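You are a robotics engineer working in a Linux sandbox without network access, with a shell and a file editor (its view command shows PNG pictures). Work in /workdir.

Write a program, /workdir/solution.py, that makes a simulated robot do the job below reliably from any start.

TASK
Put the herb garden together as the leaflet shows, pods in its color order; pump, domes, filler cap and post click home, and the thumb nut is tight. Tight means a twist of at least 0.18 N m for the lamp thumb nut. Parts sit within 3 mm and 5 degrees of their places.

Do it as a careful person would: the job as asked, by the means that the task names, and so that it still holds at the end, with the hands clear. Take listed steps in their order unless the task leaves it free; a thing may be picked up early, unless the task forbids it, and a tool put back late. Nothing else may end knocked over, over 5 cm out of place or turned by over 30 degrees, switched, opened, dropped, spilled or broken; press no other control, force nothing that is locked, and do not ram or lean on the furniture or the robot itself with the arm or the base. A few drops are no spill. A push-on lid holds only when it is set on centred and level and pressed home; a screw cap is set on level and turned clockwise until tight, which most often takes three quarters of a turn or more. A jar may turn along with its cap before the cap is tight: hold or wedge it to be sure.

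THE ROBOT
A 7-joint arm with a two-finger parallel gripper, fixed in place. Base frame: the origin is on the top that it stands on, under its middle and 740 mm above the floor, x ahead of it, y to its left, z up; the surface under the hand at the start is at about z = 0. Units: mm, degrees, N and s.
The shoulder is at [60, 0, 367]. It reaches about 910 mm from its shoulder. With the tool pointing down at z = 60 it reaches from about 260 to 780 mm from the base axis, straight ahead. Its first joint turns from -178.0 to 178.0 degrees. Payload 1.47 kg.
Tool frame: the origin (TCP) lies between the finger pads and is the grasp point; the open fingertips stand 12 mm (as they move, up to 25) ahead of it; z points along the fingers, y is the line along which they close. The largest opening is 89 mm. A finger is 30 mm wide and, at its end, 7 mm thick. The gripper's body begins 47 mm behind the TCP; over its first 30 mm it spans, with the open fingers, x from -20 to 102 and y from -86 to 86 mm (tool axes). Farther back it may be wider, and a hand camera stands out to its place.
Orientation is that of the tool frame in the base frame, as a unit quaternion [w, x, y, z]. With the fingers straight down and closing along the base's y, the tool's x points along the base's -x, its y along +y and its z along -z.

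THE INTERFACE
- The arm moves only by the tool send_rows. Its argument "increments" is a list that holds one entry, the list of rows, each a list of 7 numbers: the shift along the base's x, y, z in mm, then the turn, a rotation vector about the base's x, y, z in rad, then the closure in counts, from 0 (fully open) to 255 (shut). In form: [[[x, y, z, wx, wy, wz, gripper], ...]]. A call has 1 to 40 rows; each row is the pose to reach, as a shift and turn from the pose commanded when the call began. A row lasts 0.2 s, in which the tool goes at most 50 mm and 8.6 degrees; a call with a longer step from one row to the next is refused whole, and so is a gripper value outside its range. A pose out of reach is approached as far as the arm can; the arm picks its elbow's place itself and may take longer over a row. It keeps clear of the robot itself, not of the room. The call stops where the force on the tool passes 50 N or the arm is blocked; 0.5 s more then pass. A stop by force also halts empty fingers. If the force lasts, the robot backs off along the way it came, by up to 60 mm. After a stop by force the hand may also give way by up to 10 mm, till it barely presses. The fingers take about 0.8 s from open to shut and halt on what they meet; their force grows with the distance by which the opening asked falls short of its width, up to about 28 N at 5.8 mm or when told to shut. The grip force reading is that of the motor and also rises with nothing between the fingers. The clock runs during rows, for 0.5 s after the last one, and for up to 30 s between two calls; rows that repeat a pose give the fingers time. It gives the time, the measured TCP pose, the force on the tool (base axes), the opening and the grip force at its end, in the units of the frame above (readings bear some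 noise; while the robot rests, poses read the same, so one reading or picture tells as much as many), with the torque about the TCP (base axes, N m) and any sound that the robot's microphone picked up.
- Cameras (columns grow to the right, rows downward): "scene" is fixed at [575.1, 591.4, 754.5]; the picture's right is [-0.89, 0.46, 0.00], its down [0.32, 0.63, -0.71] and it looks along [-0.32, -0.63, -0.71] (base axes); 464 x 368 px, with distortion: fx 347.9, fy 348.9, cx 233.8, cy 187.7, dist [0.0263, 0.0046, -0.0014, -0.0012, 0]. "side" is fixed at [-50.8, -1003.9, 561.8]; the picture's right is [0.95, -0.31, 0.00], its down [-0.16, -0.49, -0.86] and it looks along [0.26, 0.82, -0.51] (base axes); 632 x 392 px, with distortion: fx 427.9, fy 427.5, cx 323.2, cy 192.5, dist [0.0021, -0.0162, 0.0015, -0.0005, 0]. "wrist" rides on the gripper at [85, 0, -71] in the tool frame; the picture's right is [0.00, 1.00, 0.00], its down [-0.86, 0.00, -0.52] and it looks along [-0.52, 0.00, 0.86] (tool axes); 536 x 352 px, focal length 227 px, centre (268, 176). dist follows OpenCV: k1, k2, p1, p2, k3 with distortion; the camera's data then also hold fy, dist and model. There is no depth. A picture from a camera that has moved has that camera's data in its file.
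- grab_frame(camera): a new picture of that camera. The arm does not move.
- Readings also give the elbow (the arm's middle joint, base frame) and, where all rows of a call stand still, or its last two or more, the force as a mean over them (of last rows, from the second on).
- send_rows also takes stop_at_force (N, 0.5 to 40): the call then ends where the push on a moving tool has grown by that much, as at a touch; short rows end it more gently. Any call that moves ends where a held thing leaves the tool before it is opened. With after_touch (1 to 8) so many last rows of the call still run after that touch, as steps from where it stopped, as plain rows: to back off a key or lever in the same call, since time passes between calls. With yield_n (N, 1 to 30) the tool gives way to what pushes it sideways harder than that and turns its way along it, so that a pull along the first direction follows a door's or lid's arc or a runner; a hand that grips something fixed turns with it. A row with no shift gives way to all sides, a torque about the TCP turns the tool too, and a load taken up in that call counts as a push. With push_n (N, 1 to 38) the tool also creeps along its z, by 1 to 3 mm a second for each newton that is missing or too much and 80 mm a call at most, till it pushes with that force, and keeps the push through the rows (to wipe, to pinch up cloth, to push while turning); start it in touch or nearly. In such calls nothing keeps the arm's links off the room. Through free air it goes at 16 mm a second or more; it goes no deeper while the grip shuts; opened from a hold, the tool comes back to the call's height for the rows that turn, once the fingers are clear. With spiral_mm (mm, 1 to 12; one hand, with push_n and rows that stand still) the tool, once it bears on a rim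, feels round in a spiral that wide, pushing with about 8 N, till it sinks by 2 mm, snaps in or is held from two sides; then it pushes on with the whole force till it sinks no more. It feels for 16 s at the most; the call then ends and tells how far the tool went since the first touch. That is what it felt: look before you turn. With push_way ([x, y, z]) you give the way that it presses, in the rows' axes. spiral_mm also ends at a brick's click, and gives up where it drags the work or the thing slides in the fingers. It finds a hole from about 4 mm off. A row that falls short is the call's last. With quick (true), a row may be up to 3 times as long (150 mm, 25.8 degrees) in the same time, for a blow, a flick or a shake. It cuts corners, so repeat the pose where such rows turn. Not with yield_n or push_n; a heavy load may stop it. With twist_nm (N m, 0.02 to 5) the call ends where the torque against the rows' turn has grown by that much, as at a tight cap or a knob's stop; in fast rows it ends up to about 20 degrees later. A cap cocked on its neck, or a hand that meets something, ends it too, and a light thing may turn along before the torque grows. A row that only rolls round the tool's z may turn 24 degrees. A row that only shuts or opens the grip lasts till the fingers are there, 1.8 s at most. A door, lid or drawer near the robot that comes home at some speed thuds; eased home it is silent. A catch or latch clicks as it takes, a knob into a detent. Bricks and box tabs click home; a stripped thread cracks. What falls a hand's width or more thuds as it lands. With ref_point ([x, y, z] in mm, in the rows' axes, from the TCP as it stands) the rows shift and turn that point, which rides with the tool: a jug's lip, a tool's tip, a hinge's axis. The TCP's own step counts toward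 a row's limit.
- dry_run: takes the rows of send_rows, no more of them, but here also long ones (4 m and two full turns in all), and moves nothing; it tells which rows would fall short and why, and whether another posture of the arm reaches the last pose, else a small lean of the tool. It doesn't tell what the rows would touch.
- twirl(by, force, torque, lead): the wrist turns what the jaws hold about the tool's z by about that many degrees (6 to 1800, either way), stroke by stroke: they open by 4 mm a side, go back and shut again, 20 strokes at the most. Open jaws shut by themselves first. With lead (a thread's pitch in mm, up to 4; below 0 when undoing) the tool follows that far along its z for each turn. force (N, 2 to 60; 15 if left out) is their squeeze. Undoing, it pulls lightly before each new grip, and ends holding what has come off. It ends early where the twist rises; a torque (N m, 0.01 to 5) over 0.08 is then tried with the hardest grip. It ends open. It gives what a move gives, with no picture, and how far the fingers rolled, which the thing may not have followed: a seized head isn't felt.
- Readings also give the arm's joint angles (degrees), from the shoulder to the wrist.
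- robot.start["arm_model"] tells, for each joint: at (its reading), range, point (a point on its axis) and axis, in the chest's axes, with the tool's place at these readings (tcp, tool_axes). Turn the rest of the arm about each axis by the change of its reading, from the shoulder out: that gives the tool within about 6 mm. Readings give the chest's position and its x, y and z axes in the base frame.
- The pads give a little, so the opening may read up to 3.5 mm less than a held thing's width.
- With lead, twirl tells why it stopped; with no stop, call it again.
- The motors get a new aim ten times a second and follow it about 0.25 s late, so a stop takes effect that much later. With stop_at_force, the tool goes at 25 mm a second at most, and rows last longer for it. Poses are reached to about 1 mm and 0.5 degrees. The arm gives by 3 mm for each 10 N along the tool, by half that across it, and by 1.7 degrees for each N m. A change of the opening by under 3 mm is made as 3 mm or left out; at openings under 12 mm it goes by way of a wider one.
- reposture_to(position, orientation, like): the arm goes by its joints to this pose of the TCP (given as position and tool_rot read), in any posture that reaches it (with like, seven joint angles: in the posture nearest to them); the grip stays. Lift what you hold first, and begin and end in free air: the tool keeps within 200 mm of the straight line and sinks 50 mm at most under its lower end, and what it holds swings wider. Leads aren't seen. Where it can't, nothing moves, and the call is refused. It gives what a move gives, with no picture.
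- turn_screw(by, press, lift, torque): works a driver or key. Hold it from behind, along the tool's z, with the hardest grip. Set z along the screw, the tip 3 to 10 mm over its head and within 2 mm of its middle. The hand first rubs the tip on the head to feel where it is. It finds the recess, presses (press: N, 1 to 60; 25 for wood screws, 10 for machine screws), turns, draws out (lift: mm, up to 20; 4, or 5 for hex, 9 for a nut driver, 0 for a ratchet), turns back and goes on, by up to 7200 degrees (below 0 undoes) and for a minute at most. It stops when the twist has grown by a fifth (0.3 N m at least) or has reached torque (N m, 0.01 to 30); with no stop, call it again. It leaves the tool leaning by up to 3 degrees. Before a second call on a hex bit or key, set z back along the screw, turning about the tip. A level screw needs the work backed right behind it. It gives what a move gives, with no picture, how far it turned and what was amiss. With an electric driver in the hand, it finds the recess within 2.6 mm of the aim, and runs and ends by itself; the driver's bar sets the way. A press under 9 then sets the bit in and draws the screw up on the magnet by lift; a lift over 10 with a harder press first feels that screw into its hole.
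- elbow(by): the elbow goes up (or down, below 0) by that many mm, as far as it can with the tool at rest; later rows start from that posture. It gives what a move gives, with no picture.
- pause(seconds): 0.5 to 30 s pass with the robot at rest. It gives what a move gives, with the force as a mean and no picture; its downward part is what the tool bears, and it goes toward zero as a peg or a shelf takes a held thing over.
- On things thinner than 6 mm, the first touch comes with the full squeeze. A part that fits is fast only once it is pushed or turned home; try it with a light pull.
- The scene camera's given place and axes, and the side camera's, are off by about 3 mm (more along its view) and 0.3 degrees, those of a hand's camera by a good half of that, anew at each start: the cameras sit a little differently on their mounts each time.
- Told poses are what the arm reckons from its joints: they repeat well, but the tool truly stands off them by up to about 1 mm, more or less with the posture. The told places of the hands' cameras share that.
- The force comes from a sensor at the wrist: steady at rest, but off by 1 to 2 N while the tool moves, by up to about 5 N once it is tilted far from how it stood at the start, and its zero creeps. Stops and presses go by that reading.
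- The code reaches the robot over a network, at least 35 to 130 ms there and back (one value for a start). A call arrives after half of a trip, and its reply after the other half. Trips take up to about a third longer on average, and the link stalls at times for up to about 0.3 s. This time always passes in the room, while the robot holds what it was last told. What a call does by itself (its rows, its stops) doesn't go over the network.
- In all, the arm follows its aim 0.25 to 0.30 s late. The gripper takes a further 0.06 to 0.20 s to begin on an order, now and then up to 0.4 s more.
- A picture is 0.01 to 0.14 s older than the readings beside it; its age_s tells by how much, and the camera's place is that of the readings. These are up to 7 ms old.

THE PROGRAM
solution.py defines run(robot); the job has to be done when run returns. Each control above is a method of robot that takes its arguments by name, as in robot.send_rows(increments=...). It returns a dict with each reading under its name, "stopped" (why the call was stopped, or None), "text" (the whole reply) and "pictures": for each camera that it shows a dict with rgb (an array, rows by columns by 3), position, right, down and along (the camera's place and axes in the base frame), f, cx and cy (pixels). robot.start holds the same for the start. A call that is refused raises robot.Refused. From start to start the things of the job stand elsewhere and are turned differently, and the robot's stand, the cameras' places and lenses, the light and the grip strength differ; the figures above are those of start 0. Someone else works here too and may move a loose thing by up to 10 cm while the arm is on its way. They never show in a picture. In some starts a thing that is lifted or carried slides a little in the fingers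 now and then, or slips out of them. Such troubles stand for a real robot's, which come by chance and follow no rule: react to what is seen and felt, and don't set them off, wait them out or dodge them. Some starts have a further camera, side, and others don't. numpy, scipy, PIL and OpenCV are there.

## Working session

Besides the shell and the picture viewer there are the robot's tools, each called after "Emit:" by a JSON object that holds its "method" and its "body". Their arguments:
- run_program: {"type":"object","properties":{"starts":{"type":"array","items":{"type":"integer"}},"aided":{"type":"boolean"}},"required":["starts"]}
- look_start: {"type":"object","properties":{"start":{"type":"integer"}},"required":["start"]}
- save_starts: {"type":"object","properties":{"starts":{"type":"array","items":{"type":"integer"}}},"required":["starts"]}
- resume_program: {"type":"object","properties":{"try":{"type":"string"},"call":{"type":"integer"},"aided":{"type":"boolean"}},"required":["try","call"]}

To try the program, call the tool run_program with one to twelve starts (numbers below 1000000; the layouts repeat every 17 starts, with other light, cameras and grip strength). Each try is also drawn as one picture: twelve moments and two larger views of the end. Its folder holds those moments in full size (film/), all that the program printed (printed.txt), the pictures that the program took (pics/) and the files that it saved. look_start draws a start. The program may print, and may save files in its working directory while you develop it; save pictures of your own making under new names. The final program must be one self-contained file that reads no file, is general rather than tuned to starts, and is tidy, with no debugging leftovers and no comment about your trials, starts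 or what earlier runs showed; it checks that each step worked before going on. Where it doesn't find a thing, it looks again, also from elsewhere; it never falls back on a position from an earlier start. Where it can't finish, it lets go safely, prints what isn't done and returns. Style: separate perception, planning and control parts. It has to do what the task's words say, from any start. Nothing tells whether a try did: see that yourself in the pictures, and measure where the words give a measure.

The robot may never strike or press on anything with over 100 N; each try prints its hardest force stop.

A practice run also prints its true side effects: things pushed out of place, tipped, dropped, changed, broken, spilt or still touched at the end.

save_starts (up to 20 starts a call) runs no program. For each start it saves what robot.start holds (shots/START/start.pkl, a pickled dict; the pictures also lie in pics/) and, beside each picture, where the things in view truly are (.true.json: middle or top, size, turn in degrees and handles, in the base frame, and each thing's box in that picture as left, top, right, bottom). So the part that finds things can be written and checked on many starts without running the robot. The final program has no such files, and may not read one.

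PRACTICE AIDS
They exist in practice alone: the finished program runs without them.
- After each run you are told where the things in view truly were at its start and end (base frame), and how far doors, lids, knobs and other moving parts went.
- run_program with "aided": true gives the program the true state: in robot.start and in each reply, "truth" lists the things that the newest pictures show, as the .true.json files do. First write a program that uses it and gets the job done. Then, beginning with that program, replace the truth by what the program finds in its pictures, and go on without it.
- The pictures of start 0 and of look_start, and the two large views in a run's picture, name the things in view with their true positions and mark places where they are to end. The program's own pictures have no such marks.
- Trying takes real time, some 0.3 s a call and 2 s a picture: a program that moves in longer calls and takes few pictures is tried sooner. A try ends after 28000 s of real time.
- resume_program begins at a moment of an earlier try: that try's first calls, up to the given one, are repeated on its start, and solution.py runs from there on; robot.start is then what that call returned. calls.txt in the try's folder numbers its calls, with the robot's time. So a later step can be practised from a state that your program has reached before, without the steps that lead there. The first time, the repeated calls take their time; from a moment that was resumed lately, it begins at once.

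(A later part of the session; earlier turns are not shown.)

```bash
cd /workdir && cat src/g_job.py
```

```text
# =============================================================================
# 5. The job
# =============================================================================

TOUCH = 5.0                 # N, the push that counts as a touch
FULL_PUSH = 40.0            # N, more than any part needs to click
PUSH_IN_GRIP = {DOME: 8.0, PUMP: 22.0, CAP: 22.0, POST: 22.0}   # N, what the grip passes on without sliding
DOME_SQUEEZE = 5.0          # by how much the jaws shut on a dome, which must not be squeezed hard
PROUD = 4.0                 # a part that stands higher than this above its seat sits badly
NUT_TWIST, NUT_LEAD = 0.27, 1.25
ASLANT = (10, 0, -10, LOOK_DOWN, 25)    # the tilts, best first, from which it shows how a part lies
INSERTIONS = 2              # how often a part is offered to its seat in one grip

# Levels above which the hand travels: over anything at all, and over the small loose parts wherever they may be.
OVER_ALL, OVER_PARTS = Thing(TABLE, upright(0, 0, 268)), Thing(TABLE, upright(0, 0, 66))

INNER_RING = survey_ring(390, 450, np.linspace(-115, 85, 9), 90)
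OUTER_RINGS = (survey_ring(600, 410, np.linspace(-100, 100, 11), -90),
               survey_ring(330, 420, np.linspace(-100, 100, 8), -90),
               survey_ring(560, 410, np.linspace(-110, 110, 11), 90))


class Job:
    """The arm, what it knows of the table, and what it holds."""

    def __init__(self, robot):
        self.arm, self.scene, self.load, self.steps = Arm(robot), None, None, []
        self.aim = None         # the tool pose that the hand last made for
        self.lost_at = None     # where to look first for a part that has gone missing

    def attempt(self, name, action, tries):
        """Does an action, and after each trouble anew; tells whether it came through."""
        for _ in range(tries):
            self.aim = None
            try:
                action()
                return True
            except Trouble as trouble:
                print(f"{name}: {trouble}")
                if self.aim is not None and not isinstance(trouble, Dropped):
                    self.scene.shunned.append(self.aim)
        return False

    # ---- Getting about ----

    @property
    def hand(self):
        return Hand(self.load.grip.width, self.load.kind, self.load.in_hand) if self.load else Hand(self.arm.opening)

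    def travel(self, goal, level=OVER_PARTS):
        """Goes through free air to a pose; from a posture that has no way there, the arm is eased first."""
        arm, things = self.arm, [*(self.scene.things if self.scene else [Thing(STAND, np.eye(4))]), level]
        stations = route(arm.joints, goal, self.hand, things)
        if stations is None and np.isfinite(strain_at(goal, arm.opening, things)):
            self.rise_to(HIGH_UP)
            arm.follow(way_to_ease(arm.joints, self.hand, things))
            stations = route(arm.joints, goal, self.hand, things)
        if stations is None:
            raise Trouble("there is no free way")
        for joints in stations:
            arm.swing(joints)

    def approach(self, stop):
        """Travels to where the way in to a stop begins."""
        self.aim = stop.tool
        self.travel(stop.way_in[-1])

    def leave(self, corners, planned_start):
        """Follows a way out that was planned from a pose close to the tool's."""
        error = inverse(planned_start) @ self.arm.tool
        tools = [tool @ error for tool in (planned_start, *corners)]
        if not self.arm.follow([tool for a, b in zip(tools, tools[1:]) for tool in between(a, b, 14, 4)]):
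            raise Trouble(f"the way out was blocked ({self.arm.stopped})")

    def get_clear(self):
        """Brings the hand from wherever it is into free air."""
        arm = self.arm
        if self.hand.gaps(arm.tool, [*self.scene.things, OVER_PARTS], 10).min() < 6:
            if not self.load:
                arm.set_jaws(min(arm.opening + 8, FULL_OPENING))
            arm.shift(8 * UP)
            corners = way_out(arm.tool, LIFT, self.hand, self.scene.things) or [raised(arm.tool, LIFT)]
            self.leave(corners, arm.tool)

    def rise_to(self, height):
        """Goes straight up to a height, or as far as the arm can."""
        if self.arm.tool[2, 3] < height:
            self.arm.follow(between(self.arm.tool, raised(self.arm.tool, height - self.arm.tool[2, 3]), 30))

    # ---- Looking ----

    def tour(self, ring):
        """Pictures from those poses of a ring that can be reached over the table, beginning at its nearer end."""
        scene, pictures = self.scene, []
        if scene:
            ring = [tool for tool in ring if scene.on_table(tool[None, :3, 3], 110)[0]]
        blind = not scene or scene.lacking([LEAFLET, TANK, HOLDER])
        self.arm.set_jaws(FULL_OPENING)
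        for tool in ring[::-1] if ring and apart(ring[-1], self.arm.tool) < apart(ring[0], self.arm.tool) else ring:
            try:
                self.rise_to(HIGH_UP if blind else 150)
                self.travel(tool, OVER_ALL if blind else OVER_PARTS)
                pictures.append(self.arm.picture())
            except Trouble as trouble:
                print(f"a view is left out: {trouble}")
        return pictures

    def views_from(self, ring):
        return [View(*picture, self.arm.mount) for picture in self.tour(ring)]

    def views_at(self, point, distance, count, tilts=(LOOK_DOWN, 0, -35), subject=()):
        """Views of a point from up to so many different sides."""
        views, yaws = [], list(range(0, 360, 30))
        self.arm.set_jaws(FULL_OPENING)
        while len(views) < count:
            tool = plan_view(point, distance, [*self.scene.things, OVER_PARTS], yaws, tilts, subject)
            if tool is None:
                break
            yaws = [yaw for yaw in yaws if abs(wrap(yaw - yaw_of(tool) - 180)) > 70]
            try:
                self.travel(tool)
                views.append(self.arm.look())
            except Trouble as trouble:
                print(f"a view is left out: {trouble}")
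                self.get_clear()
        return views

    def survey(self):
        """Finds the table, the kit and the leaflet, and reads the pods' order."""
        self.scene, mount = None, self.arm.mount
        pictures = self.tour(INNER_RING)
        if not pictures:
            raise Trouble("the arm cannot look over the table")
        mount.balance_on_wood([picture for picture, _, _ in pictures])
        views = [View(*picture, mount) for picture in pictures]
        outline = table_outline(views)
        if outline is None:
            raise Trouble("the table cannot be made out")
        scene = self.scene = Scene(outline)
        for ring in OUTER_RINGS:
            views += self.views_from(ring)
            gather(scene, LARGE, views)
            calibrate(mount, [thing for thing in scene.things if thing.kind in (TANK, DECK, LAMP)], views, scene.blinds)
            read_table(scene, views)
            if not scene.lacking():
                break
        if scene.lacking([TANK, LEAFLET]):
            raise Trouble("the tank or the leaflet cannot be found")
        leaflet = scene.first(LEAFLET)
        order = read_order(views, leaflet)
        if order is None:
            panel = carry(leaflet.pose, LEAFLET_PODS.mean(axis=0))
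            order = read_order(self.views_at(panel, 200, 3, (20, 0, 35, LOOK_DOWN), [leaflet]), leaflet)
        if order is None:
            raise Trouble("the pods' order cannot be read from the leaflet")
        self.steps = leaflet_steps(scene.first(TANK), order)

    def forget(self, part):
        self.scene.loose.remove(part)
        self.lost_at = part.middle

    def pick_out(self, kind, views, centre=(0, 0, 0), radius=1000.0):
        """Adds a part to the scene if the views seem to show it, and views from close by bear that out."""
        scene = self.scene
        if kind in IN_HOLDER and scene.all_of(HOLDER):
            look_in_holder(scene, views)
        for guess in Seeker(scene, kind, views).sightings(centre, radius, 5)[:3] if scene.lacking([kind]) else ():
            if guess.score > 0.55 and scene.lacking([kind]):
                scene.loose.append(guess.thing)
                close_by = self.views_at(guess.thing.middle, 150 + kind.radius, 3, ASLANT, [guess.thing])
                scene.loose.remove(guess.thing)
                sightings = Seeker(scene, kind, close_by + views).sightings(guess.thing.middle, kind.radius + 20, 2)
                if sightings and sightings[0].score > 0.8:
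                    scene.add(sightings[0].thing)

    def look_for(self, kind):
        """Looks for a part that the scene lacks: where it was lost, then over the whole table. Gives what is found."""
        scene, centre, views, known = self.scene, self.lost_at, [], list(self.scene.loose)
        self.lost_at = None
        if centre is not None:
            views = self.views_at(np.r_[centre[:2], 30], 350, 3, (-5, LOOK_DOWN, 10, -35))
            locate_garden(scene, scene.built[0].middle, views)
            self.pick_out(kind, views, centre, 300)
        for ring in (INNER_RING, *OUTER_RINGS):
            if scene.lacking([kind]):
                views = views[-12:] + self.views_from(ring)
                self.pick_out(kind, views)
        return [part for part in scene.loose if part.kind is kind and part not in known]

    # ---- Taking a part ----

    def measure(self, part):
        """Measures a loose part from where the hand is; gives how far that has moved it."""
        sighting, before = sight_again(self.scene, part, [self.arm.look()]), part.middle
        if not present(sighting):
            raise Trouble("the part is not where it was")
        part.pose = sighting.thing.pose
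        return np.linalg.norm(part.middle - before)

    def take(self, transfer, by_feel=False):
        """Takes a part as planned and lifts it. If that fails, the part is looked for anew."""
        arm, part, grip, stop = self.arm, transfer.part, transfer.grip, transfer.pick
        unplace = inverse(part.pose)
        arm.set_jaws(grip.wide)
        self.approach(stop)
        try:
            doubtful = not by_feel and (self.measure(part) > 3 or len(stop.way_in) > 1)
            for corner in stop.way_in[::-1]:
                arm.glide(part.pose @ unplace @ corner, 10)
            if doubtful:
                self.measure(part)
                arm.glide(part.pose @ unplace @ stop.way_in[0], 10)
            if not arm.feel(part.pose @ unplace @ stop.tool, TOUCH):
                raise Trouble("the fingers met something on their way to the part")
            arm.settle(part.pose @ unplace @ stop.tool)
            arm.grasp(grip.width, grip.width - DOME_SQUEEZE if part.kind is DOME else 0.0)
        finally:
            self.forget(part)
        self.load, self.lost_at = Load(Thing(part.kind, part.pose @ stop.spin), grip, arm.look(), self.scene.blinds), None
        self.leave(stop.way_out, stop.tool)

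    def fetch(self, step):
        """Gets a part for a step into the hand, in a grip with which it can be fitted."""
        scene, first_choice = self.scene, []
        if self.lost_at is not None or not scene.loose_of(step.kind):
            first_choice = self.look_for(step.kind)
        for _ in range(4):
            transfer = plan_step(scene, step, first_choice) or plan_step(scene, step, scene.loose_of(step.kind))
            if transfer is None:
                for part in scene.loose_of(step.kind):
                    self.forget(part)
                raise Trouble("no part for it can be found and reached")
            self.take(transfer)
            if transfer.target.is_seat:
                return
            first_choice = [self.set_down(transfer.target)]
        raise Trouble("the part cannot be got into the right grip")

    # ---- Setting a part down ----

    def hover(self, target):
        """Carries the part over a target and sees how it sits in the fingers; gives the stop there and the view."""
        stop = plan_put(self.scene, self.load.kind, self.load.grip, target)
        if stop is None:
            self.load.attempts = INSERTIONS
            raise Trouble("the part cannot be set down in this grip")
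        self.approach(stop)
        view = self.arm.look()
        self.load.follow(view)
        return stop, view

    def let_go(self):
        self.arm.set_jaws(self.load.grip.loose)
        self.load = None

    def set_down(self, target):
        """Sets the part down at a target that is not its seat, and gives it as it stands there."""
        arm, part = self.arm, Thing(self.load.kind, target.pose)
        stop, _ = self.hover(target)
        goal = target.pose @ stop.spin @ inverse(self.load.in_hand)
        arm.glide(raised(goal, target.hover), 14)
        arm.feel(raised(goal, 20), TOUCH)
        arm.feel(raised(goal, -8), 3, 2)
        self.let_go()
        self.scene.loose.append(part)
        self.leave(stop.way_out, stop.tool)
        return part

    def put_aside(self):
        """Sets the part down wherever there is room; how it has come to rest will be looked at anew."""
        target = plan_aside(self.scene, self.load.thing(self.arm.tool), self.load.grip, self.load.origin)
        if target is None:
            self.load.attempts = 0
            raise Trouble("there is no room to set the part down")
        self.forget(self.set_down(target))

    # ---- Fitting a part ----

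    def lower(self, step, goal):
        """Lowers the part toward its seat until it touches; gives how far it stands above the seat then."""
        arm = self.arm
        if arm.feel(raised(goal, step.entry + 4), TOUCH):
            arm.settle(raised(goal, step.entry + 4))
            arm.feel(raised(goal, -3), TOUCH, 3)
        return arm.above(goal)

    def lay_in(self, step, goal):
        """Lays the deck in the tank; while its lip meets the rim, it is tried a little to each side."""
        for offset in 1.7 * self.load.attempts * np.array([(0, 0), (-1, 0), (1, 0), (0, -1), (0, 1)]):
            if self.lower(step, shifted(goal, step.target.pose[:3, :2] @ offset)) < step.rim:
                return
            self.arm.shift(10 * UP)
        raise Trouble("the deck does not go into the tank")

    def push_in(self, step, goal):
        """Brings the part into its hole and down to its seat, as firmly as the grip allows."""
        arm, unladen = self.arm, self.arm.force
        if self.lower(step, goal) > step.rim and not arm.clicked:
            arm.feel_round(unladen)
        if 6 < arm.above(goal) < step.rim and not arm.clicked:
            arm.feel(raised(arm.tool, -arm.above(goal)), 2 * TOUCH, 3)
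        if arm.above(goal) < step.rim and (step.kind in CLICKING or arm.above(goal) > 1.5):
            arm.bear_down(PUSH_IN_GRIP.get(step.kind, 2 * TOUCH), arm.above(goal) + 1.5, unladen)
        step.fast = step.kind in CLICKING and arm.clicked
        if arm.above(goal) > min(step.rim + 1, 8) and not step.fast:
            raise Trouble(f"the part stops {arm.above(goal):.0f} mm above its seat")

    def insert(self, step):
        """Carries the part over its seat, measures both, and lets it go in the seat."""
        arm, scene, load = self.arm, self.scene, self.load
        load.attempts += 1
        stop, view = self.hover(step.target)
        doubt = 0.5 if step.kind is DECK else 2.0       # the deck hides most of the tank
        if not measure_garden(scene, step.base.part, step.target.pose[:3, 3], [view], [load.thing(arm.tool)], doubt):
            self.rise_to(arm.tool[2, 3] + 150)
            find_again(scene, scene.built, [arm.look()], [load.thing(arm.tool)])
            raise Trouble("the garden is not where it was")
        goal = step.target.pose @ stop.spin @ inverse(load.in_hand)
        arm.glide(raised(goal, step.hover), 10)
        arm.sounds.clear()
        if step.kind is NUT:
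            self.lower(step, goal)
            arm.lean_on(4)
            self.load = None
            self.build_in(step)
            self.turn_nut(step)
        else:
            (self.lay_in if step.kind is DECK else self.push_in)(step, goal)
            self.let_go()
            self.build_in(step)
        self.leave(stop.way_out, stop.tool)

    def build_in(self, step):
        step.part = Thing(step.kind, step.target.pose)
        self.scene.built.append(step.part)

    def unseat(self, step):
        """Notes that a step's part is not in its seat after all."""
        self.scene.built.remove(step.part)
        self.lost_at, step.part, step.proud, step.fast = step.part.middle, None, None, False

    def check(self, step):
        """Makes sure by pictures, from other sides too if need be, that the part is in its seat."""
        if not (seated(self.scene, step.part, [self.arm.look()])
                or seated(self.scene, step.part, self.views_at(step.part.middle, 240, 2))):
            step.proud = PROUD / 2
            raise Trouble("the part is not seen in its seat")

    def retrieve(self, step):
        """Takes a part that sits badly off its seat again."""
        part = Thing(step.kind, raised(step.target.pose, step.proud))
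        self.unseat(step)
        transfer = to_seat(self.scene, part, step, np.inf)
        if transfer:
            self.scene.loose.append(part)
            self.take(transfer, by_feel=True)
            self.load.attempts = INSERTIONS

    # ---- Making a part fast ----

    def touch_top(self, step, force=0.0):
        """Sets the fingertips on a part in its seat and, unless it sits badly, presses with a force.
        Gives how far the part stands above its seat at the end."""
        arm, stop = self.arm, plan_touch(self.scene, step)
        if stop is None:
            raise Trouble("the part's top cannot be reached")
        self.approach(stop)
        arm.set_jaws(CROWNS[step.kind][0])
        arm.glide(raised(stop.tool, 22), 10)
        unladen = arm.force
        arm.sounds.clear()
        missing = arm.feel(raised(stop.tool, -5), TOUCH, 3)
        if force and not missing and arm.above(stop.tool) < PROUD:
            arm.bear_down(force, PROUD + 2, unladen)
        height = arm.above(stop.tool)
        step.fast = step.fast or (step.kind in CLICKING and arm.clicked)
        if missing:
            self.unseat(step)
        self.leave(stop.way_in, stop.tool)
        if missing:
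            raise Trouble("the part is not in its seat")
        return height

    def press(self, step):
        """Presses a part home: it has to click, or else bear the full push right down in its seat."""
        height = self.touch_top(step, FULL_PUSH)
        if not step.fast and height > 0:
            step.proud = height
            raise Trouble(f"the part does not click and stands {height:.1f} mm above its seat")

    def turn_nut(self, step):
        """Turns the nut between the jaws until it is tight or the arm has wound itself up, and lets it go."""
        arm, posture = self.arm, self.arm.joints
        for _ in range(4):
            step.fast = arm.twirl(720, NUT_TWIST, NUT_LEAD)
            if arm.stopped or arm.opening < 25 or np.abs(arm.joints - posture)[:6].max() > 30:
                break
        arm.set_jaws(50)

    def tighten(self, step):
        """Goes on with the nut until it is tight and all the way down; one that has jammed higher up comes off."""
        arm, grip = self.arm, min(grips_of(NUT, (0,)), key=lambda grip: grip.drawback)
        for _ in range(4):
            height = self.touch_top(step)
            if step.fast and height < 2.5:
                return
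            stop = plan_pick(self.scene.without(step.part), Thing(NUT, raised(step.target.pose, max(height, 0))), grip)
            if stop is None:
                break
            arm.set_jaws(grip.wide)
            self.approach(stop)
            if not arm.feel(stop.tool, TOUCH):
                break
            if step.fast:
                arm.twirl(-1080, 2 * NUT_TWIST, -NUT_LEAD)
                arm.set_jaws(grip.wide)
                step.proud = step.entry
                raise Trouble("the nut has jammed on its way down")
            self.turn_nut(step)
            self.leave(stop.way_in, stop.tool)
        raise Trouble("the nut is not tight yet")

    # ---- A step as a whole ----

    def advance(self, step):
        """Does what is left of a step, from whatever state a trouble has left."""
        if self.load and self.arm.held_width is None:
            fallen, self.load = self.load.thing(self.arm.tool), None
            self.lost_at = fallen.middle
            if apart(fallen.pose, step.target.pose) < 20:
                self.build_in(step)
        self.get_clear()
        if step.proud is not None:
            self.retrieve(step)
        if self.load and self.load.attempts >= INSERTIONS:
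            self.put_aside()
            middle = self.scene.built[0].middle
            locate_garden(self.scene, middle, self.views_at(middle, 380, 2))
        if step.part is None:
            if not self.load:
                self.fetch(step)
            self.insert(step)
        if step.kind is NUT:
            self.tighten(step)
        elif not step.fast:
            self.check(step)
            if step.kind in CLICKING:
                self.press(step)
        step.done = True

    def stand_down(self):
        """Sets down what the hand holds and brings the hand clear."""
        if self.arm.held_width is None:
            self.load = None
        self.get_clear()
        if self.load:
            self.put_aside()

    def give_up_load(self):
        """Lowers what the hand still holds onto whatever is under it, and lets it go there."""
        if self.load and self.arm.held_width is not None:
            self.arm.feel(raised(self.arm.tool, -self.arm.tool[2, 3]), TOUCH)
            self.let_go()
            self.rise_to(HIGH_UP)


def run(robot):
    job = Job(robot)
    if not job.attempt("survey", job.survey, 3):
        print("Not done: nothing is put together.")
        return
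    for step in job.steps:
        if not job.attempt(step.name, functools.partial(job.advance, step), 12):
            if not job.attempt("standing down", job.stand_down, 3):
                job.attempt("letting go", job.give_up_load, 2)
            print("Not done: " + ", ".join(step.name for step in job.steps if not step.done) + ".")
            return
    print("The herb garden is put together.")
```

```bash
cd /workdir && cat src/e_plan.py src/e_step.py
```

```text
# ---- Keeping clear ----------------------------------------------------------

def gap(a, b, limit):
    """Distance between two things, as far as it is below the limit; below 0 where they overlap."""
    if np.linalg.norm(a.middle - b.middle) > a.kind.radius + b.kind.radius + limit:
        return limit
    for one, other in ((a, b), (b, a)):
        if one.kind.radius < 400:
            points = carry(inverse(other.pose) @ one.pose, one.kind.skin)
            points = points[((points > other.kind.low - limit) & (points < other.kind.high + limit)).all(axis=1)]
            if len(points):
                limit = max(min(limit, other.kind.shape.distance(points).min()), -3.0)
    return limit


class Hand:
    """The gripper at some opening, and the kind that it holds at some pose in the tool's frame."""

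    def __init__(self, opening, kind=None, in_hand=None):
        self.opening, self.kind, self.in_hand = opening, kind, in_hand

    def gaps(self, tool, things, limit):
        """How far the gripper (first row) and what it holds (second row) are from each of the things."""
        bodies = [Thing(gripper_kind(round(self.opening)), tool)]
        if self.kind:
            bodies.append(Thing(self.kind, tool @ self.in_hand))
        return np.array([[gap(body, thing, limit) for thing in things] for body in bodies])


def arm_gap(joints, things, limit=45.0):
    """Distance of the arm from the things, as far as it is below the limit."""
    middles, radii = arm_balls(joints)
    for thing in things:
        points = carry(inverse(thing.pose), middles)
        beyond = np.maximum(thing.kind.low - points, points - thing.kind.high).max(axis=1)
        if (beyond - radii).min() < limit:
            limit = min(limit, (thing.kind.shape.distance(points) - radii).min())
    return limit


def strain_at(tool, opening, things, touching=()):
    """How awkward a pose is for the arm and the empty gripper; it may come very near to what it is touching."""
    strain, joints = easiest_posture(tool)
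    if np.isfinite(strain):
        gaps = Hand(opening).gaps(tool, things, 16)[0]
        touched = np.array([thing in touching for thing in things])
        strain += squeeze(gaps[touched] - 0.3, 1e-6).sum() + 2 * squeeze(gaps[~touched] - 3, 13).sum()
    if np.isfinite(strain):
        strain += squeeze(arm_gap(joints, things) - 5, 35)
    return float(strain)


def between(start, goal, step, degrees=7.0):
    """Poses along the straight way from one pose to another, without the first."""
    shift, spin = goal[:3, 3] - start[:3, 3], rotvec(goal[:3, :3] @ start[:3, :3].T)
    count = int(max(np.linalg.norm(shift) / step, np.degrees(np.linalg.norm(spin)) / degrees)) + 1
    return [pose(start[:3, 3] + share * shift, cv2.Rodrigues(share * spin)[0] @ start[:3, :3])
            for share in np.arange(1, count + 1) / count]


def leaves_freely(corners, hand, things):
    """Whether a way that begins among things comes no nearer to any of them than it must."""
    first = hand.gaps(corners[0], things, 5)
    needed = np.where(first < -2, -np.inf, np.minimum(first - 0.8, 4))
    for start, goal in zip(corners, corners[1:]):
        strain, joints = easiest_posture(goal)
        if not np.isfinite(strain) or arm_gap(joints, things) < 5:
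            return False
        if any((hand.gaps(tool, things, 5) < needed).any() for tool in between(start, goal, 12)):
            return False
    return True


def way_out(tool, height, hand, things):
    """Corners of a way from a pose among things up into free air: straight up, or else first aside."""
    ways = [[height * UP], [-height * tool[:3, 2] / max(-tool[2, 2], 0.6)]]
    for lift, heading in itertools.product((14, 32), range(0, 360, 45)):
        aside = 40 * turn("z", heading)[:, 0]
        ways.append([lift * UP, lift * UP + aside, height * UP + aside])
    return first_free([[shifted(tool, offset) for offset in way] for way in ways], tool, hand, things)


def first_free(ways, tool, hand, things):
    """The first of some ways that leads freely from a pose into free air; None if none does."""
    return next((way for way in ways
                 if hand.gaps(way[-1], things, 10).min() > 6 and leaves_freely([tool, *way], hand, things)), None)


def way_from_under(part, things, height):
    """Poses that lead a part out from under something that overhangs it; none if it can be lifted straight up."""
    things = [thing for thing in things if thing.kind is not TABLE and gap(part, thing, 160) < 160]

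    def pose_of(cell):
        x, y, z, spin = np.multiply(cell, (14, 14, 12.5, 5))
        return pose(part.pose[:3, 3] + (x, y, z), turn("z", spin) @ part.pose[:3, :3])

    @functools.lru_cache(maxsize=None)
    def room(cell):
        moved = Thing(part.kind, pose_of(cell))
        return min((gap(moved, thing, 16) for thing in things), default=16)

    top = int(height / 12.5)
    if min(room((0, 0, z, 0)) for z in range(1, top + 1)) > min(3, room((0, 0, 0, 0)) - 0.8):
        return []
    moves = [move for move in itertools.product((-1, 0, 1), repeat=4) if np.abs(move).sum() == 1]
    queue, seen = [(0, 0, [(0, 0, 1, 0)])], set()
    while queue and len(seen) < 6000:
        cells = heapq.heappop(queue)[-1]
        if cells[-1][2] == top:
            return [pose_of(np.add(a, b) / 2) for a, b in zip([cells[0], *cells], [*cells, cells[-1]])]
        for cell in {tuple(np.add(cells[-1], move).tolist()) for move in moves} - seen:
            seen.add(cell)
            if cell[2] > 0 and room(cell) > 4:
                heapq.heappush(queue, (-int(min(room(cell), 13)), len(cells) - 2 * cell[2], [*cells, cell]))
    return []


# ---- Routes through free air ------------------------------------------------

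HIGH_UP = 320.0     # a height at which the open hand is over everything


def to_polar(tool, roll):
    """A tool pose as bearing, range, height, twist and two leans about the arm's base; the twist lies near the roll."""
    x, y, z = tool[:3, 3] - SHOULDER * (1, 1, 0)
    bearing = np.degrees(np.arctan2(y, x))
    local = turn("z", -bearing) @ tool[:3, :3]
    lean = unit(np.cross(-UP, local[:, 2])) * np.arccos(np.clip(-local[2, 2], -1, 1))
    level = cv2.Rodrigues(-lean)[0] @ local
    twist = roll + wrap(-np.degrees(np.arctan2(level[1, 0], level[0, 0])) - roll)
    return np.array([bearing, np.hypot(x, y), z, twist, *np.degrees(lean[:2])])


def from_polar(polar):
    bearing, radius, z, twist, *lean = polar
    local = nudge((radius, 0, z, *lean, 0)) @ tool_pose((0, 0, 0), 180 - twist)
    return upright(SHOULDER[0], SHOULDER[1], 0, bearing) @ local


def posture_near(polar):
    """Joint angles for a polar pose, moved in or out as little as is needed to reach it with ease."""
    for shift in (0, -25, 25, -50, 50, -90, 90, -140):
        strain, joints = easiest_posture(from_polar(polar + (0, shift, 0, 0, 0, 0)))
        if strain < 1.5:
            return joints
    return None


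def joint_line(start, goal):
    """Postures along the straight way between two, without the first."""
    levers = np.array([600, 600, 300, 400, 200, 200, 200])
    count = int(np.linalg.norm(np.radians(goal - start) * levers) / 25) + 1
    return [start + (goal - start) * k / count for k in range(1, count + 1)]


def detours(first, last):
    """Polar poses to pass between two ends, ever higher and wider round the arm's column."""
    low = min(first[2], last[2])
    options = itertools.product(range(0, int(max(540 - low, 1)), 40), (0, 70, 150), (None, 0, 1))
    for climb, bulge, turning in sorted(options, key=lambda o: o[0] + o[1] + 60 * (o[2] is not None)):
        above = [np.r_[end[:2], max(end[2], low + climb), end[3:]] for end in (first, last)]
        out = [np.r_[end[0], max(end[1], min(end[1] + bulge, 480)), end[2:]] for end in above]
        across = list(out)
        if turning is not None:
            across.insert(1, np.r_[out[turning][:3], out[1 - turning][3:]])
        corners = [first, above[0], *across, above[1], last]
        vias = [a + (b - a) * share for a, b in zip(corners, corners[1:]) if np.abs(b - a).max() > 8
                for share in span(0, 1, 75 / max(abs(b[0] - a[0]), 1))[1:]]
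        yield vias[:-1]


def route(joints, goal, hand, things):
    """Postures that lead through free air to a tool pose, as low as is safe; None if there are none."""
    strain, final = easiest_posture(goal)
    if not np.isfinite(strain):
        return None
    start = forward(joints)[3]
    ends = [(tool[:3, 3], hand.gaps(tool, things, 25).min(), arm_gap(angles, things))
            for tool, angles in ((start, joints), (goal, final))]

    def shortfall(stations, worst):
        """By how much a route falls short of the room that it should have; gives up beyond the worst."""
        passed = [angles for a, b in zip([joints, *stations], stations) for angles in joint_line(a, b)]
        short = 0.0
        for angles in passed[3::4] + passed[1::4] + passed[::2]:
            tool = forward(angles)[3]
            wanted = min(22, *(room - 1.5 + 0.15 * np.linalg.norm(tool[:3, 3] - place) for place, room, _ in ends))
            room = hand.gaps(tool, things, 25).min()
            if room < min(wanted, 5) or arm_gap(angles, things) < min(8, ends[0][2] - 2, ends[1][2] - 2):
                return np.inf
            short = max(short, wanted - room)
            if short >= worst:
                break
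        return short

    best, worst = None, np.inf
    for number, vias in enumerate(detours(to_polar(start, joints[6]), to_polar(goal, final[6]))):
        stations = [*map(posture_near, vias), final]
        short = shortfall(stations, worst) if all(angles is not None for angles in stations) else np.inf
        if short < worst:
            best, worst = stations, short
        if worst <= max(0, number - 30) / 6:
            break
    return best


def way_to_ease(joints, hand, things):
    """Tool poses that lead high up and well out from the column, where an arm that has wound itself up eases."""
    first = to_polar(forward(joints)[3], joints[6])
    for bearing in first[0] + np.array([0, -30, 30, -60, 60]):
        corners = [first, *(np.array([bearing, 470, HIGH_UP, share * first[3], 0, 0]) for share in (1, 0.3))]
        tools = [from_polar(a + (b - a) * share) for a, b in zip(corners, corners[1:]) for share in span(0, 1, 0.05)[1:]]
        if all(hand.gaps(tool, things, 10).min() > 8 for tool in tools):
            return tools
    return []


# ---- Grips ------------------------------------------------------------------

FULL_OPENING = 88.0
LIFT = 85.0         # how high a part is lifted before it travels

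# Where a part that would hide its seat from the camera waits instead, from the place over the seat.
PEEKS = {DECK: ((0, 70, 15), (0, -85, 15)), LAMP: ((45, 0, 5), (-45, 0, 5))}


class Grip:
    """A way to hold a kind: the tool's pose in the kind's frame, the width between the jaws, and its drawback."""

    def __init__(self, frame, width, drawback):
        self.frame, self.width, self.drawback = frame, width, drawback
        self.wide, self.loose = min(width + 16, FULL_OPENING), width + 8


@functools.lru_cache(maxsize=None)
def grips_of(kind, tilts, spares=False):
    """Grips on a kind's bands with the tool tilted about its closing line."""
    grips = []
    for (heading, width, x, y, low, high), tilt in itertools.product([*kind.bands, *kind.spares * spares], tilts):
        half, tip, steep = (high - low) / 2, fingertip(width), abs(tilt) > 40
        band = np.c_[np.full(21, x), np.full(21, y), np.linspace(low, high, 21)]
        depths = np.arange(max(half, 12 * steep), -half, -2.5)[:5]
        for side, depth in itertools.product((0, -7, 7) if tilt else (0,), depths):
            frame = tool_pose(band[10], heading, tilt) @ pose((-side, 0, depth - tip))
            on_pad = carry(inverse(frame), band)
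            share = np.mean((np.abs(on_pad[:, 0]) < 13) & (on_pad[:, 2] < tip + 0.1))
            jaws = Thing(gripper_kind(width + 2), frame)
            if 2 * half * share >= 5 and gap(jaws, Thing(kind, np.eye(4)), 2) > 0.5:
                grips.append(Grip(frame, width, 2.5 * (1 - share) ** 2 + abs(side) / 40 + steep * max(7 - depth, 0) / 8))
    return grips + end_grips(kind) * spares


def end_grips(kind):
    """Grips from end to end on a short round kind, for when it has rolled up against something."""
    length, grips = round(kind.high[2] - kind.low[2]), []
    for heading, side, depth in itertools.product((0, 180), (0, -7, 7), (7, 2)) if kind.period == 0 and length < 70 else ():
        frame = pose(kind.middle, turn("x", 90)) @ tool_pose((0, 0, 0), heading) @ pose((side, 0, depth - fingertip(length)))
        grips.append(Grip(frame, length, 2 + abs(side) / 20 + (7 - depth) / 10))
    return grips


def slant_cost(tool):
    """Cost of the tool's slant; infinite if it is too flat or its jaws don't close on a nearly level line."""
    slant, cant = 180 - lean_of(tool), abs(tool[2, 1])
    return 0.2 * (slant > 3) + (slant / 42) ** 2 + 15 * cant ** 2 if slant < 63 and cant < 0.27 else np.inf


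def least_slant(frame, kind, hold):
    """The least slant cost of a tool pose (hold) in the frame of a kind."""
    return min(slant_cost(frame @ spin @ hold) for spin in kind.spins)


class Stop:
    """A tool pose among things, as one of a thing's like poses gives it, with the ways in and out."""

    def __init__(self, strain, spin, tool):
        self.strain, self.spin, self.tool = strain, spin, tool
        self.way_out = self.way_in = None

    def strain_of_ways(self):
        return 0.6 * max(easiest_posture(way[-1])[0] for way in (self.way_in, self.way_out))


def stops_at(scene, frame, kind, hold, openings, touching, bound=np.inf):
    """Stops for a tool pose (hold) in the frame of a kind, turned in all ways that leave it the same; best first."""
    stops = []
    for spin in kind.spins:
        tool = frame @ spin @ hold
        cost = slant_cost(tool) + 2.5 * sum(close(tool, shunned, 40) for shunned in scene.shunned)
        strain = easiest_posture(tool)[0] if cost < bound else np.inf
        for opening in openings:
            if cost + strain < bound:
                strain = max(strain, strain_at(tool, opening, scene.things, touching))
        if cost + strain < bound:
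            stops.append(Stop(cost + strain, spin, tool))
    return sorted(stops, key=lambda stop: stop.strain)


def plan_pick(scene, part, grip, escape=(), bound=np.inf):
    """The best stop for taking a part, which the scene leaves out, with a grip; None if there is none."""
    others, load = scene.things, Hand(grip.width, part.kind, inverse(grip.frame))
    touching = [thing for thing in others if gap(part, thing, 4) < 3]
    for stop in stops_at(scene, part.pose, part.kind, grip.frame, (grip.wide, grip.width), touching, bound)[:4]:
        if escape:
            stop.way_out = first_free([[frame @ stop.spin @ grip.frame for frame in escape]], stop.tool, load, others)
        else:
            stop.way_out = way_out(stop.tool, LIFT, load, others)
        stop.way_in = stop.way_out and way_out(stop.tool, 65, Hand(grip.wide), [*others, part])
        if stop.way_in:
            stop.strain += 0.3 * (len(stop.way_in) - 1) + stop.strain_of_ways()
            return stop
    return None


def plan_put(scene, kind, grip, target, bound=np.inf):
    """The best stop for setting a held kind down at a target; None if there is none."""
    things, load = scene.things, Hand(grip.width, kind, inverse(grip.frame))
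    untouched = [thing for thing in things if thing not in target.touching]
    for stop in stops_at(scene, target.pose, kind, grip.frame, (grip.loose, grip.width), target.touching, bound)[:4]:
        over = raised(stop.tool, target.hover)
        ways = [[over, shifted(over, target.pose[:3, :3] @ aside)] for aside in PEEKS.get(kind, ())] + [[over]]
        stop.way_in = next((way for way in ways if leaves_freely([stop.tool, *way], load, untouched)), None)
        if stop.way_in:
            stop.way_out = way_out(stop.tool, 72, Hand(grip.loose), [*things, Thing(kind, target.pose)])
            if stop.way_out:
                stop.strain += stop.strain_of_ways()
                return stop
    return None


class Target:
    """A pose at which to set a part down, what it touches there, and how high it hovers first."""

    def __init__(self, frame, touching, hover, is_seat):
        self.pose, self.touching, self.hover, self.is_seat = frame, touching, hover, is_seat


class Transfer:
    """How to bring a part to a target in one grip."""

    def __init__(self, part, grip, pick, target, put):
        self.part, self.grip, self.pick, self.target = part, grip, pick, target
        self.strain = grip.drawback + pick.strain + put.strain


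def plan_transfer(scene, part, grips, targets, bound=np.inf):
    """The least awkward transfer of a part to one of the targets, if one is under the bound."""
    if not targets:
        return None
    best, scene = None, scene.without(part)
    escape = way_from_under(part, scene.things, LIFT + 45)
    floors = [[least_slant(frame, part.kind, grip.frame) for frame in (part.pose, targets[0].pose)] for grip in grips]
    for grip, (picking, putting) in sorted(zip(grips, floors), key=lambda pair: pair[0].drawback + sum(pair[1])):
        if grip.drawback + picking + putting >= bound:
            break
        pick = plan_pick(scene, part, grip, escape, bound - grip.drawback - putting)
        for target in targets if pick else ():
            put = plan_put(scene, part.kind, grip, target, bound - grip.drawback - pick.strain)
            if put and grip.drawback + pick.strain + put.strain < bound:
                best = Transfer(part, grip, pick, target, put)
                bound = best.strain - 0.15
    return best


# ---- Views ------------------------------------------------------------------

CAMERA_PLACE = np.array([85.0, 0.0, -71.0])
CLEAR_SIGHT = unit(np.array([-0.3, 0.0, 0.95]))     # a line of sight that passes the fingers, in the tool's frame
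LOOK_DOWN = -21.0                                   # the tilt at which that line is about plumb


def viewing_pose(point, distance, yaw, tilt):
    """The tool pose from which the camera sees a point at a distance."""
    return tool_pose(point, yaw, tilt) @ pose(-CAMERA_PLACE - distance * CLEAR_SIGHT)


def survey_ring(radius, height, bearings, side):
    """Tool poses that look down on a circle round the arm, with the camera turned to one side."""
    return [viewing_pose(SHOULDER * (1, 1, 0) + radius * turn("z", bearing)[:, 0], height, bearing + side, LOOK_DOWN)
            for bearing in bearings]


def plan_view(point, distance, things, yaws, tilts, subject=()):
    """The easiest pose from which a point is in clear sight; None if there is none."""
    best, bound = None, np.inf
    for extra, tilt, yaw in itertools.product((0, 50, 110), tilts, yaws):
        drawback = extra / 100 + abs(tilt - tilts[0]) / 40
        tool = viewing_pose(point, distance + extra, yaw, tilt)
        strain, joints = easiest_posture(tool)
        if strain + drawback >= bound or arm_gap(joints, things) < 20:
            continue
        hidden = any(thing.hides(np.array([point]), carry(tool, CAMERA_PLACE), 6)[0]
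                     for thing in things if thing not in subject and thing.distance(np.array([point]))[0] > 8)
        if strain + drawback + 2 * hidden < bound and Hand(FULL_OPENING).gaps(tool, things, 30).min() > 25:
            best, bound = tool, strain + drawback + 2 * hidden
    return best


# ---- The leaflet's steps ----------------------------------------------------

TILTS = (0, 12, -12, 22, -22, 32, -32)
STEEP_TILTS = (*TILTS, 45, -45, 56, -56)
ALL_TILTS = (*STEEP_TILTS, 76, -76, 90, -90, 104, -104, 124, -124, 135, -135, 148, -148, 180)
EASY = 3.0      # a transfer that strains more than this is compared with one by way of a new grip

CLICKING = (PUMP, DOME, CAP, POST)

# The opening with which the fingertips are set on a part's top, and the height of that top.
CROWNS = {PUMP: (14, 30.0), DOME: (0, 38.0), CAP: (0, 24.0), POST: (0, 203.0), NUT: (0, 22.0)}


class Step:
    """The fitting of one part.

    base, place  the step whose part this one sits on, and its seat there
    entry        how far above its seat the part meets what takes it
    rim          a part that stops higher than this above its seat bears on a rim
    part         the part, once it has been let go at its seat
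    proud        how far the part stands above its seat if it sits badly, else None
    fast         whether the part has clicked or been turned tight
    """

    def __init__(self, name, kind, base=None, place=(0, 0, 0), entry=0.0, rim=0.0, hover=None):
        self.name, self.kind, self.base, self.place = name, kind, base, place
        self.entry, self.rim, self.hover = entry, rim, hover or entry + 21
        self.part, self.proud, self.fast, self.done = None, None, False, False

    @property
    def bases(self):
        return [self.base, *self.base.bases] if self.base else []

    @property
    def target(self):
        touching = [step.part for step in self.bases] if self.base.base else []
        return Target(self.base.part.pose @ pose(self.place), touching, self.hover, is_seat=True)


def leaflet_steps(tank, order):
    """The fittings in the leaflet's order, for the pods' colours from left to right."""
    start = Step("tank", TANK)
    start.part = tank
    pump = Step("pump", PUMP, start, (0, -5, 11), 7, 3.5, hover=95)
    deck = Step("deck", DECK, start, (0, 0, 79.5), 9, 1.5)
    baskets = [Step(f"basket {n + 1}", BASKET, deck, (x, POD_ROW, -29), 42, 33) for n, x in enumerate(POD_PLACES)]
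    pods = [Step(f"{colour} pod", PODS[colour], basket, (0, 0, 3.5), 53.5, 44) for colour, basket in zip(order, baskets)]
    domes = [Step(f"dome {n + 1}", DOME, pod, (0, 0, 41), 23, 4.5) for n, pod in enumerate(pods)]
    gauge = Step("gauge", GAUGE, deck, (-108, FRONT_ROW, -47.5), 60.5, 45)
    cap = Step("filler cap", CAP, deck, (108, FRONT_ROW, 4.1), 9, 4, hover=45)
    post = Step("post", POST, start, (0, SOCKET, 51.3), 34.7, 25)
    lamp = Step("lamp", LAMP, post, (0, 0, 168), 35, 15)
    nut = Step("thumb nut", NUT, lamp, (0, 0, 24), 11.5, 9)
    return [pump, deck, *baskets, *pods, *domes, gauge, cap, post, lamp, nut]


def free_spots(scene, part, rest, count=4):
    """Targets on the table, in easy reach and with room round them, at which a part can be set down at a rest."""
    if part.kind is GAUGE and rest[2, 2] > 0.9:
        return []       # it cannot stand on its tip
    places = grid_of(SHOULDER * (1, 1, 0), 620, 25)
    ranges = np.linalg.norm(places[:, :2] - SHOULDER[:2], axis=1)
    centred = shifted(rest, -carry(rest, part.kind.middle) * (1, 1, 0))
    width = np.linalg.norm(carry(centred, part.kind.skin)[:, :2], axis=1).max()
    others = scene.without(part).blinds
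    room = np.min([thing.distance(places + height * UP) for thing in others for height in (15, 70, 140)], axis=0)
    cost = 3 * squeeze(room - min(width, 70) - 12, 90) + ((ranges - 430) / 220) ** 2
    cost += np.linalg.norm(places[:, :2] - part.middle[:2], axis=1) / 900
    cost[~scene.on_table(places, width + 60)] = np.inf
    targets = []
    for _ in range(count):
        if np.isfinite(cost.min()):
            place = places[cost.argmin()]
            cost[np.linalg.norm(places - place, axis=1) < 90] = np.inf
            for yaw in np.arange(0, (part.kind.period or 1) if rest[2, 2] > 0.9 else 360, 45):
                frame = upright(*place, yaw_of(part.pose) + yaw) @ centred
                if min(gap(Thing(part.kind, frame), thing, 12) for thing in others) >= 12:
                    targets.append(Target(frame, [scene.top], LIFT, is_seat=False))
    return targets


def side_rests(kind):
    return [rest for rest in kind.rests if abs(rest[2, 2]) < 0.5]


def to_seat(scene, part, step, bound):
    """The best transfer of a part straight to its seat."""
    tilts = (0,) if part.kind is NUT else STEEP_TILTS if part.kind in IN_HOLDER and not part.stands else TILTS
    return plan_transfer(scene, part, grips_of(part.kind, tilts), [step.target], bound)


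def to_stand(scene, part, step, bound):
    """The best transfer of a part to a spot where it stands, and from which it goes to its seat with more ease."""
    spots = [spot for spot in free_spots(scene, part, np.eye(4))[:8]
             if to_seat(scene.without(part), Thing(part.kind, spot.pose), step, bound - 1.2)]
    return plan_transfer(scene, part, grips_of(part.kind, TILTS if part.stands else ALL_TILTS, True), spots, bound)


def to_side(scene, part, step, bound):
    """The best transfer of a part to a spot where it lies on its side and from which it can be taken on; or else to
    the middle of the arm's reach, as it lies."""
    def leads_on(spot):
        return any(plan(scene.without(part), Thing(part.kind, spot.pose), step, 9) for plan in (to_seat, to_stand))

    for rest in side_rests(part.kind):
        for spot in free_spots(scene, part, rest, 2):
            transfer = plan_transfer(scene, part, grips_of(part.kind, ALL_TILTS, True), [spot], bound)
            if transfer and leads_on(spot):
                return transfer
    spots = [] if part.stands else free_spots(scene, part, part.kind.rests[part.rest], 2)
    spots = [spot for spot in spots if not close(spot.pose, part.pose, 60)]
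    return plan_transfer(scene, part, grips_of(part.kind, ALL_TILTS, True), spots, bound)


def plan_step(scene, step, parts):
    """The first transfer on the easiest way of bringing one of some parts to a step's seat; None if there is none."""
    parts, best = sorted(parts, key=lambda part: abs(np.linalg.norm(part.middle - SHOULDER) - 550)), None
    if not parts or not any(plan_put(scene.without(parts[0]), step.kind, grip, step.target)
                            for grip in grips_of(step.kind, TILTS)):
        return None
    for plan, good_enough in ((to_seat, 0), (to_stand, EASY), (to_side, np.inf)):
        for part in parts if best is None or best.strain > good_enough else ():
            best = plan(scene, part, step, best.strain - 0.15 if best else np.inf) or best
    return best


def plan_aside(scene, part, grip, origin):
    """A target at which a held part can be got rid of: in the holder, on a free spot, or at the pose it was taken
    from. None if there is none."""
    targets = [spot for rest in (np.eye(4), *side_rests(part.kind)) for spot in free_spots(scene, part, rest)]
    targets.append(Target(origin, [scene.top], LIFT, is_seat=False))
    for holder in scene.all_of(HOLDER) if part.kind in IN_HOLDER else ():
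        targets.insert(0, Target(holder.pose @ IN_HOLDER[part.kind], [holder], LIFT, is_seat=False))
    return next((target for bound in (2.4, np.inf) for target in targets
                 if plan_put(scene, part.kind, grip, target, bound)), None)


def plan_touch(scene, step):
    """The stop at which the fingertips lie on the top of a part in its seat; None if there is none."""
    opening, height = CROWNS[step.kind]
    scene = scene.without(step.part)
    best, bound = None, np.inf
    for tilt, heading in itertools.product(TILTS, (0, 90) if step.kind.period == 180 else (0,)):
        frame = tool_pose((0, 0, height), heading, tilt) @ pose((-14 * np.sign(tilt), 0, -fingertip(opening)))
        drawback = 0.3 * (tilt != 0) + (tilt / 30) ** 2
        for stop in stops_at(scene, step.target.pose, step.kind, frame, (opening,), (), bound - drawback)[:3]:
            stop.way_in = way_out(stop.tool, 55, Hand(opening), scene.things)
            if stop.way_in:
                best, bound = stop, stop.strain + drawback - 0.1
                break
    return best
```

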